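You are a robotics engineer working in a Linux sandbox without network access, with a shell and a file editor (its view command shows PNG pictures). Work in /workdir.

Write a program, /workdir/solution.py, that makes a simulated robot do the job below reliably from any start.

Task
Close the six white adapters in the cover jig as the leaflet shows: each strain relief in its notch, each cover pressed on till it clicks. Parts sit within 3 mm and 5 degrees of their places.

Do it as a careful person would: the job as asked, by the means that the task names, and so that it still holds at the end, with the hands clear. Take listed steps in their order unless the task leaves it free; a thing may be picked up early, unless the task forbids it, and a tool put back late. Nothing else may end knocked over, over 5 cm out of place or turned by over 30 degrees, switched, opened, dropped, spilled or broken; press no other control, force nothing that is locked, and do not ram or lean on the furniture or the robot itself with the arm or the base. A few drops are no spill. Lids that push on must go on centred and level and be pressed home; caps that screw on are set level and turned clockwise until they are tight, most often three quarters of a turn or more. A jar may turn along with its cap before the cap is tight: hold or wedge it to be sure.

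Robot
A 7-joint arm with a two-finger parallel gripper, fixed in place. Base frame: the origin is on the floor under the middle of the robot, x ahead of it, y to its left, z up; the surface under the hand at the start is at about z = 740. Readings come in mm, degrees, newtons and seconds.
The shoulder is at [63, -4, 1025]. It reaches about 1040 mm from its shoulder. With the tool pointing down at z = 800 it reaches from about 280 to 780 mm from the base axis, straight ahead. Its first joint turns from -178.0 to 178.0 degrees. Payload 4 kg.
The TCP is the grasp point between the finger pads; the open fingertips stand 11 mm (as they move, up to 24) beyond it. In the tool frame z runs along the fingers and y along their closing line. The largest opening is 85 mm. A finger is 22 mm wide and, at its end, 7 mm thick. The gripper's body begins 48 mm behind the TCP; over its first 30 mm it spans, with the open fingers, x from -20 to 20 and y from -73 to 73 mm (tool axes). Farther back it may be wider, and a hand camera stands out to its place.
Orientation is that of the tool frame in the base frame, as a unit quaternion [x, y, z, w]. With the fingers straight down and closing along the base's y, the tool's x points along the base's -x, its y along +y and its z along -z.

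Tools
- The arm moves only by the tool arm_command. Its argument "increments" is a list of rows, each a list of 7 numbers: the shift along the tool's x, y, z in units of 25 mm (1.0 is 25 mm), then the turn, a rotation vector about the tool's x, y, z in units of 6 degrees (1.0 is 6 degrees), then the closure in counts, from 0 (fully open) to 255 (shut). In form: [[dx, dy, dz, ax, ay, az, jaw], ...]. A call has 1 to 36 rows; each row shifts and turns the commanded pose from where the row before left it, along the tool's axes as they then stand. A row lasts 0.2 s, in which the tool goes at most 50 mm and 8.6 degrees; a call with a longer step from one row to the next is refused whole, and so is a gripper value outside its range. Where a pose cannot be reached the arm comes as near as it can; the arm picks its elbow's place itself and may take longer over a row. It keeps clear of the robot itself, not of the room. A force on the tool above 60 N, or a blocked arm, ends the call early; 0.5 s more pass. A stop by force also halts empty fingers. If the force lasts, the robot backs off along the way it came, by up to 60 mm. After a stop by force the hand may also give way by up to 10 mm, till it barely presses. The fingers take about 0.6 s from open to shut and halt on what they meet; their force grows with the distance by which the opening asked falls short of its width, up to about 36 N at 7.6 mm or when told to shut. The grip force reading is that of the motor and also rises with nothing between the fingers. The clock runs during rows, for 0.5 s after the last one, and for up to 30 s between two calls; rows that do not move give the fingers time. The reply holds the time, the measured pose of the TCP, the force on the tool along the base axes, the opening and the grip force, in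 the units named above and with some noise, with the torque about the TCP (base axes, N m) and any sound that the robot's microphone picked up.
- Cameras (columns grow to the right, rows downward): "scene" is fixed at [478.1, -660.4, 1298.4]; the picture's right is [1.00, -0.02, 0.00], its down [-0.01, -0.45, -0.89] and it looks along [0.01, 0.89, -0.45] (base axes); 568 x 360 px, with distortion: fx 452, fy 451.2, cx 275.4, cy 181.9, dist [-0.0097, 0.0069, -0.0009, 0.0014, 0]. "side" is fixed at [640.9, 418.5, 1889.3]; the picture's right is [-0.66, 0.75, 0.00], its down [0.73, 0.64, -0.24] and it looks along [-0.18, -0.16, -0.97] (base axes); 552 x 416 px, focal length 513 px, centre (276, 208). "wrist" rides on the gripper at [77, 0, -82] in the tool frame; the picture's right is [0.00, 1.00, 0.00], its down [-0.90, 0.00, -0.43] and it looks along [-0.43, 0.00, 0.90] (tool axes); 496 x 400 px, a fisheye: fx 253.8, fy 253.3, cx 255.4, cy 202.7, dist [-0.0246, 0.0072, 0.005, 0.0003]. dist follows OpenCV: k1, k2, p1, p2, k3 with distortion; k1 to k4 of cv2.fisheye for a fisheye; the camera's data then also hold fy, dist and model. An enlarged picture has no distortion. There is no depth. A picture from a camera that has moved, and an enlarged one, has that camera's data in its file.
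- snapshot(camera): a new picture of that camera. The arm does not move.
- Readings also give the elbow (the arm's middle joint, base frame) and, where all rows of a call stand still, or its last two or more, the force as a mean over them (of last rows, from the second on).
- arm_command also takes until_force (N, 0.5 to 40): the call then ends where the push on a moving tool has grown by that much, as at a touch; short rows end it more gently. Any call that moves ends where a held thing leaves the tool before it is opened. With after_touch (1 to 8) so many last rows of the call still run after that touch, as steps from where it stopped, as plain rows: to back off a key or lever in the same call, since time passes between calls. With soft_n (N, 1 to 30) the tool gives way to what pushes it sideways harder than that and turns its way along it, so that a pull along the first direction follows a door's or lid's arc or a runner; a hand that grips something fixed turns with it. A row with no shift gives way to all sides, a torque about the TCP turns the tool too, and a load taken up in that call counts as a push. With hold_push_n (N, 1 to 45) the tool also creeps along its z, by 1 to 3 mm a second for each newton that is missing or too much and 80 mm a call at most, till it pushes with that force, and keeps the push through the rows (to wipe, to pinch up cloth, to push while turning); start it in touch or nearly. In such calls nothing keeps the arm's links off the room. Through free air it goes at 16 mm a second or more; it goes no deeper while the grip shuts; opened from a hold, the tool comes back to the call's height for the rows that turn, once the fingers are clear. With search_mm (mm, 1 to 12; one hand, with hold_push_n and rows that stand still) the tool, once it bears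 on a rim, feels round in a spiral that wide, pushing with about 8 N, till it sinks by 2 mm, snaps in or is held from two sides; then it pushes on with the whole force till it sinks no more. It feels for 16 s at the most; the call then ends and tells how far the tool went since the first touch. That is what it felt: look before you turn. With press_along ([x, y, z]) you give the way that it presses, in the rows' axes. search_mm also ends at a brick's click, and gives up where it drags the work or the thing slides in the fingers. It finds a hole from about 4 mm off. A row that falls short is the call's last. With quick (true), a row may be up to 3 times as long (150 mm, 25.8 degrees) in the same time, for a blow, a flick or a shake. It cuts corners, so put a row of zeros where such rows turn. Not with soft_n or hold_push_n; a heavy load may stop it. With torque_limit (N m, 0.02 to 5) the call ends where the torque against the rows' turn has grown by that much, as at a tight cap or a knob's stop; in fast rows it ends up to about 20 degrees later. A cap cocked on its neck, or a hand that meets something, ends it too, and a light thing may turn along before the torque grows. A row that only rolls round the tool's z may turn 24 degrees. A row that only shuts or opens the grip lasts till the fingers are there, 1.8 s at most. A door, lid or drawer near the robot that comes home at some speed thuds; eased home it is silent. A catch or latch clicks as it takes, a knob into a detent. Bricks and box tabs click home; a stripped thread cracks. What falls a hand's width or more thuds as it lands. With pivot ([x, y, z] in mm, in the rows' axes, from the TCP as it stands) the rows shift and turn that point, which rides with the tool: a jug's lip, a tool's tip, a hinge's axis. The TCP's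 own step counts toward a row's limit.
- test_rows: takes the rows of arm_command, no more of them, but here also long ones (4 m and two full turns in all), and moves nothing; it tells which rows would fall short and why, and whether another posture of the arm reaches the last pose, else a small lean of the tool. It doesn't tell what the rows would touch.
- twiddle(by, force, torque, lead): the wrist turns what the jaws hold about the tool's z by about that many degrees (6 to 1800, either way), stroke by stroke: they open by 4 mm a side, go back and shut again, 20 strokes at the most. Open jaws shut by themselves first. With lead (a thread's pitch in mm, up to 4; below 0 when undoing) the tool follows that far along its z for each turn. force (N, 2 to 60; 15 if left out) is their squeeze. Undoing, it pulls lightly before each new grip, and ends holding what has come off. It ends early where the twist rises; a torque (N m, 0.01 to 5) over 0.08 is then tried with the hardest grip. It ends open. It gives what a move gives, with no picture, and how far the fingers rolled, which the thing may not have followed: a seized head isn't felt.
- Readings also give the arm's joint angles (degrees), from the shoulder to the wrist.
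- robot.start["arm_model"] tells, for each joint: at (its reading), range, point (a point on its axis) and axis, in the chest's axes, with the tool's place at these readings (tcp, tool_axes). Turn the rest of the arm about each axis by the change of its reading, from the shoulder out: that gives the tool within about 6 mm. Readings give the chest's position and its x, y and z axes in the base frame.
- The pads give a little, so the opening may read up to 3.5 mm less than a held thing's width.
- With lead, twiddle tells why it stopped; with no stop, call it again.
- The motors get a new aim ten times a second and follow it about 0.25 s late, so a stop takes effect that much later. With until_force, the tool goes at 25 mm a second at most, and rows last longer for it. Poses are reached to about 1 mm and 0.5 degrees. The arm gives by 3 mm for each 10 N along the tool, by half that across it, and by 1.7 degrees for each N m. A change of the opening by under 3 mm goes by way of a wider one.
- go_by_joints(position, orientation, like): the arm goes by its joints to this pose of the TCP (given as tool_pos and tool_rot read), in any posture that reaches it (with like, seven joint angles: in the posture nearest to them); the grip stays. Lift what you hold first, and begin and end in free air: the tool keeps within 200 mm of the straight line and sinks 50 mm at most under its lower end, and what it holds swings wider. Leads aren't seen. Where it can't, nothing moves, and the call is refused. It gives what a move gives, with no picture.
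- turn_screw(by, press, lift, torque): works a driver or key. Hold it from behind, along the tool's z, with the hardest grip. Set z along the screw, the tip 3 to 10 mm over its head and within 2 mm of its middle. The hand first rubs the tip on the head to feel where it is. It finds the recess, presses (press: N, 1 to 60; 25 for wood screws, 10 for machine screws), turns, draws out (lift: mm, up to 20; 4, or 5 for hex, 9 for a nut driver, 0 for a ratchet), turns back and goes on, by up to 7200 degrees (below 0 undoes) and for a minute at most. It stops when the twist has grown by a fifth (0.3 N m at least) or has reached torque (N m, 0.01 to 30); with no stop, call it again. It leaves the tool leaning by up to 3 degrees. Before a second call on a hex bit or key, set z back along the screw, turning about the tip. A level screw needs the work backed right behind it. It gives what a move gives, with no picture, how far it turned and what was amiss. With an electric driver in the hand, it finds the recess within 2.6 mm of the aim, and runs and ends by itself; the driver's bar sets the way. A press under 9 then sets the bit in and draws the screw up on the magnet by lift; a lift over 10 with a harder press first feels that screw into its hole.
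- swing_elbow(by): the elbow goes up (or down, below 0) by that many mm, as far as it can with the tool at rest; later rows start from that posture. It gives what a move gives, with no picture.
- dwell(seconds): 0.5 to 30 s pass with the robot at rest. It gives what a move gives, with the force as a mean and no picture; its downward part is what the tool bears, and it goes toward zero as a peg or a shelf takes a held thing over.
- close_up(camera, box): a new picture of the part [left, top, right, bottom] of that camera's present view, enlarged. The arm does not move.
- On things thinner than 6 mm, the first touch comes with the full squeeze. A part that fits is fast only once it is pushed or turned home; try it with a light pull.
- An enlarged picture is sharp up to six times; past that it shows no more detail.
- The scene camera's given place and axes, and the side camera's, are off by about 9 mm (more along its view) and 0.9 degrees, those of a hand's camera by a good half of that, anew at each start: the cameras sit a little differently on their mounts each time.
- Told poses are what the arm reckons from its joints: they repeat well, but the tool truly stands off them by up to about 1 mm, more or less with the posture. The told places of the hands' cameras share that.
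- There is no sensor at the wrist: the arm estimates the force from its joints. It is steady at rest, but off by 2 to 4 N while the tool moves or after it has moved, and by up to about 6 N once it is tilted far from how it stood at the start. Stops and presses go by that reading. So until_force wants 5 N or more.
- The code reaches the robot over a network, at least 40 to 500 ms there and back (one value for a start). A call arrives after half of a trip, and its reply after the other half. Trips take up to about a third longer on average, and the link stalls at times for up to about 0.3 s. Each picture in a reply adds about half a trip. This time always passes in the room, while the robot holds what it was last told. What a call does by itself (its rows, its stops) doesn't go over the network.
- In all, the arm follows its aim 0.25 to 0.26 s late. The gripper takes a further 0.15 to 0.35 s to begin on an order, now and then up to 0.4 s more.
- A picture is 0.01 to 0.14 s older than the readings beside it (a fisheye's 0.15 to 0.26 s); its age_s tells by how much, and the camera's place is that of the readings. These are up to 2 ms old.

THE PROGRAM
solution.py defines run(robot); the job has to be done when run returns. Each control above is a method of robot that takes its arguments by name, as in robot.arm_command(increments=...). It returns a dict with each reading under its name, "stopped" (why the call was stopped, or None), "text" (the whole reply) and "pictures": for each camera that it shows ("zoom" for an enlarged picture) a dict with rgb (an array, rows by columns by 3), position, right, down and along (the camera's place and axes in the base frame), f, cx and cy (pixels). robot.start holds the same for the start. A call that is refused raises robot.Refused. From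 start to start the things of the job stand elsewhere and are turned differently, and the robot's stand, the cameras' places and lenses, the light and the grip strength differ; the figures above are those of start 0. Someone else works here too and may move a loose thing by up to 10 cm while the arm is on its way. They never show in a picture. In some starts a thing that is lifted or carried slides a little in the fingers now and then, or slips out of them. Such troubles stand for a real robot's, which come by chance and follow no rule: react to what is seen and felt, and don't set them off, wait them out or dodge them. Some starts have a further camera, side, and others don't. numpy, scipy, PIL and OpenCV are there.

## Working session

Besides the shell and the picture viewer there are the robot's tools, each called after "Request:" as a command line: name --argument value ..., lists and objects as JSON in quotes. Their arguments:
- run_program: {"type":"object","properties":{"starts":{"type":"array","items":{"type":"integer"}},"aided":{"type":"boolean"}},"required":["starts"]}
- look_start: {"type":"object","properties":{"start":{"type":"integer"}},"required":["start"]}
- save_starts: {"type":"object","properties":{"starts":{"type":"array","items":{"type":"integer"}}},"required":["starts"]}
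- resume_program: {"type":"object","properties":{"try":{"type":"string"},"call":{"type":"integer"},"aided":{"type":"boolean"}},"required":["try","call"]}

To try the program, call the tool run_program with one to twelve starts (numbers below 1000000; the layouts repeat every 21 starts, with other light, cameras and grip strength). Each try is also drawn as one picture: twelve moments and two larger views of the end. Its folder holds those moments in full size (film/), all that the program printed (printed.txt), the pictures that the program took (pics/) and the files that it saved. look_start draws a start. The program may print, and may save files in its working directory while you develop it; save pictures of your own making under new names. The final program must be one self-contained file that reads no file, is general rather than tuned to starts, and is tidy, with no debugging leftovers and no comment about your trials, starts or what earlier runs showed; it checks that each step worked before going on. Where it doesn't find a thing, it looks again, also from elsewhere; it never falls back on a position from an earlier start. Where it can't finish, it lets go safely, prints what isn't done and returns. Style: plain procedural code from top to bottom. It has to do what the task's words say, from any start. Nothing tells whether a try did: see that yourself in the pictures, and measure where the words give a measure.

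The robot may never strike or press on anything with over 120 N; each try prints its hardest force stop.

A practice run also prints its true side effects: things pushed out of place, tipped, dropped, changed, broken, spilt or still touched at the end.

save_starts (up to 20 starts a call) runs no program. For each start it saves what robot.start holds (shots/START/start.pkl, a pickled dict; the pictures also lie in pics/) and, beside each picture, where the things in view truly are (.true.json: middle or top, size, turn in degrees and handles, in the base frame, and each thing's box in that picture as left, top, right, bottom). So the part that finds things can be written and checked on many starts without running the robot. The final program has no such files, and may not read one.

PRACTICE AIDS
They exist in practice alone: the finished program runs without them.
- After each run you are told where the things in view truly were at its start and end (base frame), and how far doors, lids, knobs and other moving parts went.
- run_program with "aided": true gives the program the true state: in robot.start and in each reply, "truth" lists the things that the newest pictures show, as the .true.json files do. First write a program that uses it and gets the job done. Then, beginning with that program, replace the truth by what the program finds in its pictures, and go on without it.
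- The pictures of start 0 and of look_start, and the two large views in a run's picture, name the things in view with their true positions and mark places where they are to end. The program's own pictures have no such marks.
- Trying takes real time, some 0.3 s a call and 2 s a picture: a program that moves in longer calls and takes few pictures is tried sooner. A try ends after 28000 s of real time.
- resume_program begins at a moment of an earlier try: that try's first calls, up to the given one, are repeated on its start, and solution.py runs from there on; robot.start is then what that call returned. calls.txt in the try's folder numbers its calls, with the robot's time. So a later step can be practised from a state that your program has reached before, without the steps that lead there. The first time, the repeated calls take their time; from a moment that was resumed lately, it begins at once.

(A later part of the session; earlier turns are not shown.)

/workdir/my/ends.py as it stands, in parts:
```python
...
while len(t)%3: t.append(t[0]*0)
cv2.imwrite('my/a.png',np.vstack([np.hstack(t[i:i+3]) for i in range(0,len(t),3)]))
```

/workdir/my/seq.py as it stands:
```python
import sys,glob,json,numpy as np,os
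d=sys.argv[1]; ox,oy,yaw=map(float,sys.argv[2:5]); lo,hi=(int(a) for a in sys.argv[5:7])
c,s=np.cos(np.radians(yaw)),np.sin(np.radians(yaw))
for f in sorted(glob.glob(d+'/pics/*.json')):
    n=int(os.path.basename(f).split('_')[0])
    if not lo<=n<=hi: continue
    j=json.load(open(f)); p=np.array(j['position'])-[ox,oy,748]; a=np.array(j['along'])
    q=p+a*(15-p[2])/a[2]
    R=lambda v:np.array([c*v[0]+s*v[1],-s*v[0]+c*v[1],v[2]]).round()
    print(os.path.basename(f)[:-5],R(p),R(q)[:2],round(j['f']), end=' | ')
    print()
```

```bash
cd /workdir; python3 my/seq.py runs/045_start208 482 454 45 0 900 | awk '{$1=$1};1' | sed 's/\. / /g; s/\.\]/]/g' | paste - - - | cut -c1-170
```

```text
000_scene [-603 821 335] [ 118 -113] 483 |	000_side [ 11 -31 1151] [-148 35] 406 |	000_wrist [-186 -45 322] [ -82 -148] 254 |
005_wrist [ -2 -9 334] [-22 -9] 254 |	008_zoom [ 11 51 253] [-103 52] 650 |	010_zoom [ 53 49 168] [-20 50] 690 |
013_zoom [ 29 -10 176] [-53 54] 725 |	015_zoom [-11 68 184] [-26 -11] 588 |	018_zoom [ -7 57 194] [-8 53] 770 |
020_zoom [ -9 54 165] [-81 54] 460 |	023_zoom [-10 50 194] [-10 56] 770 |	025_zoom [ -7 39 184] [-21 118] 617 |
028_zoom [ 36 115 177] [-47 50] 745 |	030_zoom [ 1 222 175] [-74 222] 588 |	033_zoom [-73 192 170] [-148 193] 1133 |
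052_zoom [-58 243 151] [-123 243] 1073 |	054_zoom [-57 143 151] [-122 143] 1076 |	057_zoom [-56 184 160] [-124 183] 922 |
059_zoom [ 1 135 176] [-75 136] 585 |	062_zoom [-74 107 170] [-147 107] 1137 |	080_zoom [-59 157 151] [-123 158] 1077 |
083_zoom [-60 57 151] [-123 57] 1071 |	085_zoom [-55 97 161] [-125 97] 920 |	087_zoom [ 1 51 176] [-76 50] 592 |
090_zoom [-74 20 170] [-148 21] 1106 |	107_zoom [-59 70 150] [-123 70] 1083 |	109_zoom [-60 -29 151] [-124 -29] 1068 |
111_zoom [-56 10 161] [-124 10] 920 |	114_zoom [ 0 -36 175] [-75 -35] 584 |	116_zoom [-74 -65 170] [-148 -65] 1137 |
133_zoom [-59 -15 150] [-123 -15] 1076 |	135_zoom [ -59 -116 150] [-123 -115] 1065 |	137_zoom [-56 -75 161] [-125 -76] 922 |
139_zoom [ 1 -122 175] [ -75 -121] 588 |	142_zoom [ -75 -151 170] [-148 -151] 1137 |	158_zoom [ -60 -100 150] [-124 -100] 1073 |
160_zoom [ -60 -201 150] [-124 -201] 1068 |	162_zoom [ -56 -162 160] [-125 -161] 914 |	165_zoom [ 1 -208 175] [ -75 -207] 586 |
167_zoom [ -74 -237 171] [-148 -237] 1143 |	183_zoom [ -60 -187 151] [-124 -187] 1076 |	185_zoom [ -58 -288 150] [-124 -287] 1073 |
187_zoom [ -56 -247 161] [-125 -247] 920 |	190_wrist [-61 345 308] [-151 322] 254 |	191_zoom [-61 345 308] [-151 322] 804 |
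192_zoom [-61 345 308] [-151 322] 1052 |	194_wrist [ -7 339 324] [-14 336] 254 |	195_zoom [ -7 339 324] [-14 336] 885 |
197_zoom [-106 463 163] [-144 405] 669 |	204_zoom [-10 228 285] [-35 228] 344 |	205_zoom [-10 228 285] [-35 228] 817 |
206_zoom [-10 228 285] [-35 228] 643 |	208_zoom [ -9 73 285] [-35 74] 344 |	210_zoom [ -9 -77 284] [-36 -77] 343 |
212_zoom [ -10 -231 286] [ -36 -232] 344 |	213_zoom [ -10 -231 286] [ -36 -232] 795 |	216_wrist [-60 345 309] [-150 322] 254 |
217_zoom [-60 345 309] [-149 322] 825 |	218_zoom [-60 345 309] [-149 322] 1109 |	220_wrist [ -8 337 324] [-15 336] 254 |
221_zoom [ -8 337 324] [-15 336] 876 |	223_zoom [-157 443 163] [-192 382] 661 |	235_wrist [-61 345 309] [-150 322] 254 |
236_zoom [-61 345 309] [-150 322] 825 |	237_zoom [-61 345 309] [-150 322] 1102 |	239_wrist [ -8 338 322] [-16 336] 254 |
240_zoom [ -8 338 321] [-16 336] 876 |	243_zoom [ -4 223 175] [-80 223] 583 |	245_zoom [-185 303 163] [-173 373] 566 |
251_zoom [ 77 212 164] [ 6 213] 302 |	255_zoom [ 79 213 148] [ 15 214] 317 |	257_zoom [ 79 214 140] [ 18 214] 318 |
262_zoom [ 30 210 185] [-52 210] 415 |	264_wrist [-61 345 308] [-149 323] 254 |	265_zoom [-61 345 308] [-149 323] 825 |
267_wrist [ -8 339 323] [-15 335] 254 |	268_zoom [ -8 339 323] [-15 335] 885 |	271_zoom [ -5 137 175] [-81 137] 583 |
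273_zoom [ 10 423 164] [-11 356] 589 |	279_zoom [ 78 127 163] [ 7 128] 302 |	282_zoom [ 77 128 145] [ 15 127] 305 |
285_zoom [ 79 126 135] [ 20 128] 302 |	290_zoom [ 29 123 186] [-51 123] 422 |	292_wrist [-61 345 309] [-150 322] 254 |
294_wrist [ -8 338 323] [-16 337] 254 |	295_zoom [ -8 338 323] [-16 337] 878 |	299_zoom [233 312 190] [268 321] 485 |
306_wrist [-61 343 309] [-149 321] 254 |	308_wrist [ -7 339 323] [-15 337] 254 |	309_zoom [ -7 339 323] [-15 337] 957 |
313_zoom [195 330 188] [208 333] 480 |	320_wrist [-61 346 308] [-149 323] 254 |	322_wrist [ -7 337 322] [-15 336] 254 |
323_zoom [ -7 337 322] [-15 336] 996 |	327_zoom [ 96 309 175] [ 60 298] 498 |	334_wrist [-60 345 308] [-149 321] 254 |
336_wrist [ -8 338 323] [-15 336] 254 |	337_zoom [ -8 338 323] [-15 336] 969 |	340_zoom [127 304 193] [134 343] 523 |
348_wrist [-60 346 308] [-149 323] 254 |	350_wrist [ -8 339 323] [-16 335] 254 |	351_zoom [ -8 339 323] [-16 335] 973 |
354_zoom [ 79 290 156] [115 221] 390 |	362_wrist [-61 345 308] [-150 322] 254 |	364_wrist [ -7 338 324] [-15 337] 254 |
365_zoom [ -7 338 323] [-15 337] 942 |	367_zoom [134 322 194] [149 377] 543 |	379_wrist [-62 347 308] [-149 321] 254 |
380_zoom [-61 347 308] [-149 321] 852 |	382_wrist [ -7 337 322] [-15 337] 254 |	384_zoom [ -5 50 176] [-81 50] 594 |
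386_zoom [-45 283 163] [-32 352] 565 |	393_zoom [ 77 40 163] [ 7 40] 300 |	396_zoom [ 78 41 151] [13 42] 326 |
398_zoom [ 76 42 144] [16 41] 327 |	403_zoom [ 29 37 186] [-52 37] 422 |	405_wrist [-59 345 309] [-150 321] 254 |
407_wrist [ -8 337 323] [-15 337] 254 |	409_wrist [ -63 -348 309] [-152 -324] 254 |	411_zoom [ -63 -348 309] [-152 -324] 1037 |
412_zoom [ -63 -348 309] [-152 -324] 822 |	414_wrist [ -9 -340 324] [ -16 -339] 254 |	415_zoom [ -9 -340 324] [ -16 -339] 1013 |
416_zoom [ -9 -340 324] [ -16 -339] 580 |	418_zoom [ -79 -443 163] [-132 -396] 720 |	429_wrist [ -62 -349 309] [-151 -324] 254 |
430_zoom [ -62 -349 309] [-151 -324] 1038 |	431_zoom [ -62 -349 309] [-151 -324] 822 |	434_wrist [ -10 -342 323] [ -15 -339] 254 |
435_zoom [ -10 -342 323] [ -15 -339] 996 |	436_zoom [ -10 -342 323] [ -15 -339] 574 |	437_zoom [ -10 -342 323] [ -15 -339] 582 |
439_zoom [ -5 -208 175] [ -81 -208] 584 |	441_zoom [-148 -327 163] [-135 -396] 570 |	447_zoom [ 78 -218 164] [ 7 -218] 301 |
450_zoom [ 78 -217 145] [ 15 -218] 304 |	452_zoom [ 78 -216 137] [ 20 -217] 305 |	458_zoom [ 30 -221 185] [ -51 -221] 416 |
460_wrist [ -63 -348 309] [-150 -325] 254 |	461_zoom [ -63 -348 309] [-150 -324] 824 |	463_wrist [ -9 -343 323] [ -17 -340] 254 |
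464_zoom [ -9 -343 323] [ -17 -340] 991 |	465_zoom [ -9 -343 323] [ -17 -340] 579 |	467_zoom [ -5 -121 175] [ -81 -122] 586 |
469_zoom [ -34 -451 162] [ -24 -381] 560 |	475_zoom [ 75 -132 164] [ 4 -131] 302 |	478_zoom [ 77 -131 145] [ 16 -131] 304 |
480_zoom [ 77 -130 137] [ 19 -130] 304 |	486_zoom [ 29 -135 185] [ -51 -134] 416 |	488_wrist [ -62 -349 308] [-151 -324] 254 |
490_wrist [ -8 -340 322] [ -17 -338] 254 |	491_zoom [ -8 -340 322] [ -17 -338] 988 |	492_zoom [ -8 -340 322] [ -17 -338] 572 |
494_zoom [ 103 -445 187] [ 98 -436] 655 |	505_wrist [ -62 -349 308] [-150 -324] 254 |	506_zoom [ -62 -349 308] [-150 -324] 749 |
509_wrist [ -9 -341 323] [ -17 -339] 254 |	510_zoom [ -9 -341 323] [ -17 -339] 574 |	512_zoom [ -5 -36 176] [-81 -36] 594 |
514_zoom [ -33 -295 164] [ 2 -357] 668 |	520_zoom [ 77 -44 164] [ 7 -45] 301 |	523_zoom [ 77 -43 144] [ 15 -45] 304 |
525_zoom [ 77 -46 137] [ 20 -45] 300 |	530_zoom [ 30 -49 186] [-51 -50] 422 |	533_zoom [-58 243 150] [-122 243] 1080 |
535_zoom [-58 144 150] [-123 143] 1076 |	537_zoom [ 29 208 186] [-51 209] 422 |	539_zoom [-59 157 151] [-123 157] 1080 |
541_zoom [-59 57 151] [-124 57] 1064 |	552_zoom [-58 157 150] [-123 156] 1076 |	554_zoom [-60 56 151] [-124 57] 1071 |
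556_zoom [ 29 124 185] [-51 124] 416 |	558_zoom [-59 70 150] [-125 71] 1070 |	560_zoom [-60 -29 150] [-124 -30] 1068 |
562_zoom [ 29 37 186] [-51 37] 423 |	565_zoom [-58 -16 151] [-123 -15] 1077 |	567_zoom [ -59 -115 151] [-123 -115] 1068 |
578_zoom [-59 -15 150] [-124 -16] 1070 |	580_zoom [ -59 -116 150] [-123 -115] 1068 |	582_zoom [ 30 -49 186] [-51 -49] 422 |
584_zoom [ -59 -100 151] [-124 -100] 1076 |	586_zoom [ -59 -202 151] [-124 -202] 1071 |	588_zoom [ 29 -134 186] [ -52 -135] 421 |
590_zoom [ -59 -188 150] [-123 -188] 1080 |	592_zoom [ -59 -287 151] [-124 -287] 1068 |	604_zoom [ -59 -189 151] [-124 -188] 1078 |
606_zoom [ -58 -287 150] [-123 -287] 1071 |	608_zoom [ 30 -222 186] [ -51 -222] 422 |	
```

```bash
cd /workdir; python3 - <<'E'
import cv2,numpy as np,glob
t=[]
for n in ['190_wrist','216_wrist','197_zoom','223_zoom']:
    im=cv2.imread(f'runs/045_start208/pics/{n}.png'); im=cv2.resize(im,(int(im.shape[1]*400/im.shape[0]),400)); cv2.putText(im,n,(4,14),0,0.5,(255,0,255),1); t.append(im)
cv2.imwrite('my/a.png',np.vstack([np.hstack([t[0],t[2]]),np.hstack([t[1],t[3]])]))
E
python3 my/seq.py runs/045_start201 518 419 45 0 900 | awk '{$1=$1};1' | sed 's/\. / /g; s/\.\]/]/g' | paste - - - | cut -c1-170 | sed -n 1,60p
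```

```text
000_scene [-628 731 414] [ 28 -22] 440 |	000_side [-326 62 1083] [-147 47] 469 |	000_wrist [-246 206 322] [-143 103] 254 |
005_wrist [-42 -2 334] [-63 -3] 254 |	007_zoom [ 17 58 253] [-96 58] 650 |	010_zoom [ 61 60 168] [-12 60] 690 |
012_zoom [ 37 -0 174] [-45 64] 722 |	015_zoom [ -5 72 184] [-19 -7] 596 |	017_zoom [-10 60 194] [-10 55] 756 |
020_zoom [-10 58 164] [-81 58] 452 |	022_zoom [-10 55 195] [-10 60] 757 |	025_zoom [ -6 45 184] [-21 125] 569 |
027_zoom [ 32 120 177] [-49 54] 715 |	030_zoom [ 9 234 174] [-67 235] 585 |	032_zoom [-67 205 169] [-141 206] 1125 |
050_zoom [-53 255 150] [-117 255] 1054 |	053_zoom [-52 155 149] [-115 155] 1079 |	055_zoom [-48 194 159] [-116 194] 916 |
057_zoom [ 7 148 174] [-69 149] 578 |	060_zoom [-66 119 169] [-140 119] 1132 |	078_zoom [-52 168 149] [-116 169] 1058 |
081_zoom [-52 68 149] [-116 69] 1071 |	083_zoom [-48 110 159] [-117 109] 896 |	085_zoom [ 7 62 174] [-69 62] 581 |
088_zoom [-67 33 169] [-140 33] 1126 |	105_zoom [-52 82 149] [-117 83] 1048 |	107_zoom [-52 -18 149] [-116 -18] 1076 |
109_zoom [-49 22 159] [-117 22] 920 |	112_zoom [ 6 -24 174] [-70 -24] 578 |	114_zoom [-68 -54 169] [-140 -53] 1132 |
131_zoom [-52 -3 149] [-116 -3] 1059 |	133_zoom [ -52 -104 149] [-116 -104] 1073 |	135_zoom [-48 -63 159] [-117 -63] 914 |
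137_zoom [ 6 -109 174] [ -70 -110] 578 |	139_zoom [ -67 -140 168] [-140 -138] 1099 |	155_zoom [-53 -89 150] [-116 -89] 1054 |
158_zoom [ -51 -189 149] [-116 -188] 1077 |	160_zoom [ -49 -149 160] [-117 -149] 918 |	162_zoom [ 6 -197 173] [ -70 -196] 578 |
164_zoom [ -66 -225 169] [-140 -224] 1130 |	180_zoom [ -52 -176 149] [-116 -175] 1058 |	182_zoom [ -52 -274 149] [-116 -275] 1073 |
185_zoom [ -48 -236 160] [-117 -235] 918 |	187_wrist [-63 349 308] [-152 325] 254 |	188_zoom [-63 349 308] [-152 325] 734 |
189_zoom [-62 349 308] [-152 325] 1106 |	190_zoom [-62 349 308] [-152 325] 296 |	192_wrist [ -9 342 323] [-17 339] 254 |
193_zoom [ -9 342 323] [-17 340] 804 |	195_zoom [-143 431 162] [-184 375] 713 |	208_wrist [-61 347 307] [-152 326] 254 |
209_zoom [-61 347 307] [-152 326] 736 |	210_zoom [-61 347 307] [-152 326] 1094 |	211_zoom [-61 347 307] [-152 326] 297 |
213_wrist [ -9 341 323] [-18 339] 254 |	214_zoom [ -9 341 323] [-18 339] 801 |	216_zoom [ 3 234 174] [-72 234] 587 |
219_zoom [-189 287 164] [-177 357] 555 |	225_zoom [ 76 216 163] [ 5 216] 303 |	228_zoom [ 75 217 144] [ 15 215] 300 |
231_zoom [ 76 216 136] [ 18 215] 305 |	236_zoom [ 37 220 184] [-44 220] 420 |	238_wrist [-62 348 309] [-152 327] 254 |
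239_zoom [-62 348 308] [-152 327] 736 |	240_zoom [-62 348 308] [-151 327] 297 |	242_wrist [ -9 341 322] [-18 339] 254 |
243_zoom [ -9 341 322] [-18 339] 799 |	246_zoom [ 3 148 173] [-72 149] 582 |	248_zoom [-51 302 162] [ -5 356] 715 |
254_zoom [ 75 129 163] [ 6 131] 303 |	258_zoom [ 75 130 145] [ 15 130] 304 |	260_zoom [ 75 129 136] [ 18 130] 304 |
265_zoom [ 36 134 184] [-44 135] 414 |	267_wrist [-62 349 308] [-151 326] 254 |	268_zoom [-62 349 308] [-151 326] 296 |
270_wrist [-10 342 322] [-17 341] 254 |	271_zoom [-10 342 322] [-17 341] 801 |	274_zoom [183 288 193] [232 262] 615 |
282_wrist [-62 348 308] [-152 325] 254 |	283_zoom [-62 348 308] [-152 324] 297 |	286_wrist [ -9 342 322] [-17 341] 254 |
287_zoom [ -9 342 323] [-17 341] 796 |	289_zoom [204 280 192] [226 272] 592 |	297_wrist [-62 349 309] [-153 326] 254 |
298_zoom [-62 349 309] [-153 326] 297 |	301_wrist [-10 342 322] [-17 340] 254 |	302_zoom [-10 342 322] [-17 340] 794 |
304_zoom [176 295 193] [238 257] 634 |	316_wrist [-62 350 308] [-152 327] 254 |	317_zoom [-62 350 308] [-152 327] 717 |
318_zoom [-62 350 308] [-152 327] 297 |	320_wrist [-10 342 322] [-17 340] 254 |	322_zoom [ 2 62 175] [-74 61] 581 |
324_zoom [-52 391 164] [ 2 346] 724 |	334_zoom [-11 231 285] [-36 233] 338 |	335_zoom [-11 231 285] [-36 233] 710 |
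336_zoom [-11 231 285] [-36 233] 799 |	337_zoom [-11 231 285] [-36 233] 803 |	339_zoom [-11 78 285] [-37 77] 337 |
341_zoom [-14 -73 285] [-38 -73] 337 |	343_zoom [ -12 -228 284] [ -38 -227] 333 |	344_zoom [ -12 -228 284] [ -38 -227] 773 |
346_wrist [-61 349 309] [-150 326] 254 |	347_zoom [-61 349 310] [-149 326] 737 |	348_zoom [-61 349 310] [-149 326] 295 |
351_wrist [ -9 341 322] [-16 340] 254 |	353_zoom [ 2 62 174] [-73 63] 581 |	355_zoom [-53 394 163] [ 0 349] 726 |
361_zoom [ 76 45 164] [ 6 46] 303 |	364_zoom [ 77 44 144] [17 44] 301 |	367_zoom [ 78 44 135] [21 44] 304 |
372_zoom [ 35 49 184] [-44 50] 413 |	374_wrist [-61 349 309] [-152 326] 254 |	375_zoom [-61 349 309] [-152 326] 297 |
377_wrist [ -9 341 322] [-17 341] 254 |	379_wrist [ -63 -345 308] [-151 -320] 254 |	380_zoom [ -63 -345 308] [-151 -320] 807 |
381_zoom [ -63 -345 308] [-151 -320] 1117 |	383_wrist [ -11 -336 324] [ -18 -336] 254 |	384_zoom [ -11 -336 324] [ -18 -335] 821 |
385_zoom [ -11 -336 324] [ -18 -335] 569 |	388_zoom [ 2 -196 174] [ -74 -196] 580 |	390_zoom [-104 -296 163] [-168 -325] 608 |
396_zoom [ 77 -213 162] [ 7 -213] 303 |	399_zoom [ 77 -215 144] [ 16 -215] 305 |	401_zoom [ 76 -215 136] [ 20 -214] 302 |
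406_zoom [ 37 -210 184] [ -43 -209] 414 |	409_wrist [ -63 -346 309] [-153 -320] 254 |	410_zoom [ -63 -346 308] [-153 -320] 821 |
412_wrist [ -12 -338 322] [ -18 -335] 254 |	413_zoom [ -12 -338 322] [ -19 -335] 816 |	414_zoom [ -12 -338 322] [ -19 -335] 562 |
415_zoom [ -12 -338 322] [ -19 -335] 551 |	417_zoom [ 2 -109 174] [ -73 -110] 583 |	419_zoom [ 11 -314 162] [ -32 -369] 725 |
425_zoom [ 77 -129 163] [ 6 -127] 301 |	428_zoom [ 76 -129 144] [ 15 -129] 303 |	430_zoom [ 76 -130 135] [ 20 -128] 303 |
436_zoom [ 37 -124 184] [ -44 -123] 420 |	438_wrist [ -64 -344 308] [-152 -320] 254 |	440_wrist [ -11 -338 322] [ -20 -335] 254 |
441_zoom [ -11 -338 322] [ -20 -335] 809 |	442_zoom [ -11 -338 322] [ -20 -335] 556 |	443_zoom [ -11 -338 322] [ -20 -335] 586 |
445_zoom [ 183 -303 192] [ 206 -305] 571 |	457_wrist [ -64 -345 308] [-154 -320] 254 |	458_zoom [ -64 -345 308] [-154 -320] 793 |
460_wrist [ -12 -337 322] [ -20 -336] 254 |	461_zoom [ -12 -337 322] [ -20 -336] 623 |	463_zoom [ 4 -24 176] [-72 -22] 594 |
465_zoom [ -94 -337 163] [ -23 -337] 540 |	471_zoom [ 76 -41 162] [ 7 -41] 299 |	475_zoom [ 76 -43 144] [ 15 -42] 303 |
477_zoom [ 76 -41 136] [ 20 -42] 299 |	482_zoom [ 36 -36 184] [-43 -36] 421 |	484_zoom [-51 254 148] [-115 255] 1065 |
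486_zoom [-52 154 150] [-116 155] 1073 |	488_zoom [ 36 221 184] [-45 221] 413 |	490_zoom [-52 170 150] [-116 171] 1058 |
492_zoom [-53 69 148] [-117 70] 1065 |	504_zoom [-52 169 149] [-116 169] 1058 |	506_zoom [-52 69 148] [-116 70] 1073 |
508_zoom [ 37 135 184] [-44 136] 413 |	510_zoom [-52 83 149] [-115 84] 1059 |	512_zoom [-52 -17 149] [-117 -16] 1064 |
514_zoom [ 38 49 184] [-43 49] 422 |	516_zoom [-52 -2 150] [-116 -1] 1056 |	518_zoom [ -54 -103 148] [-117 -102] 1064 |
530_zoom [-51 -3 150] [-115 -2] 1059 |	532_zoom [ -53 -103 149] [-117 -102] 1065 |	534_zoom [ 37 -36 184] [-44 -35] 415 |
536_zoom [-51 -89 149] [-115 -88] 1062 |	538_zoom [ -54 -189 149] [-118 -188] 1061 |	540_zoom [ 37 -122 184] [ -44 -121] 421 |
542_zoom [ -51 -175 149] [-115 -174] 1065 |	544_zoom [ -53 -275 149] [-117 -274] 1066 |	546_zoom [ 37 -210 184] [ -44 -209] 421 |
```

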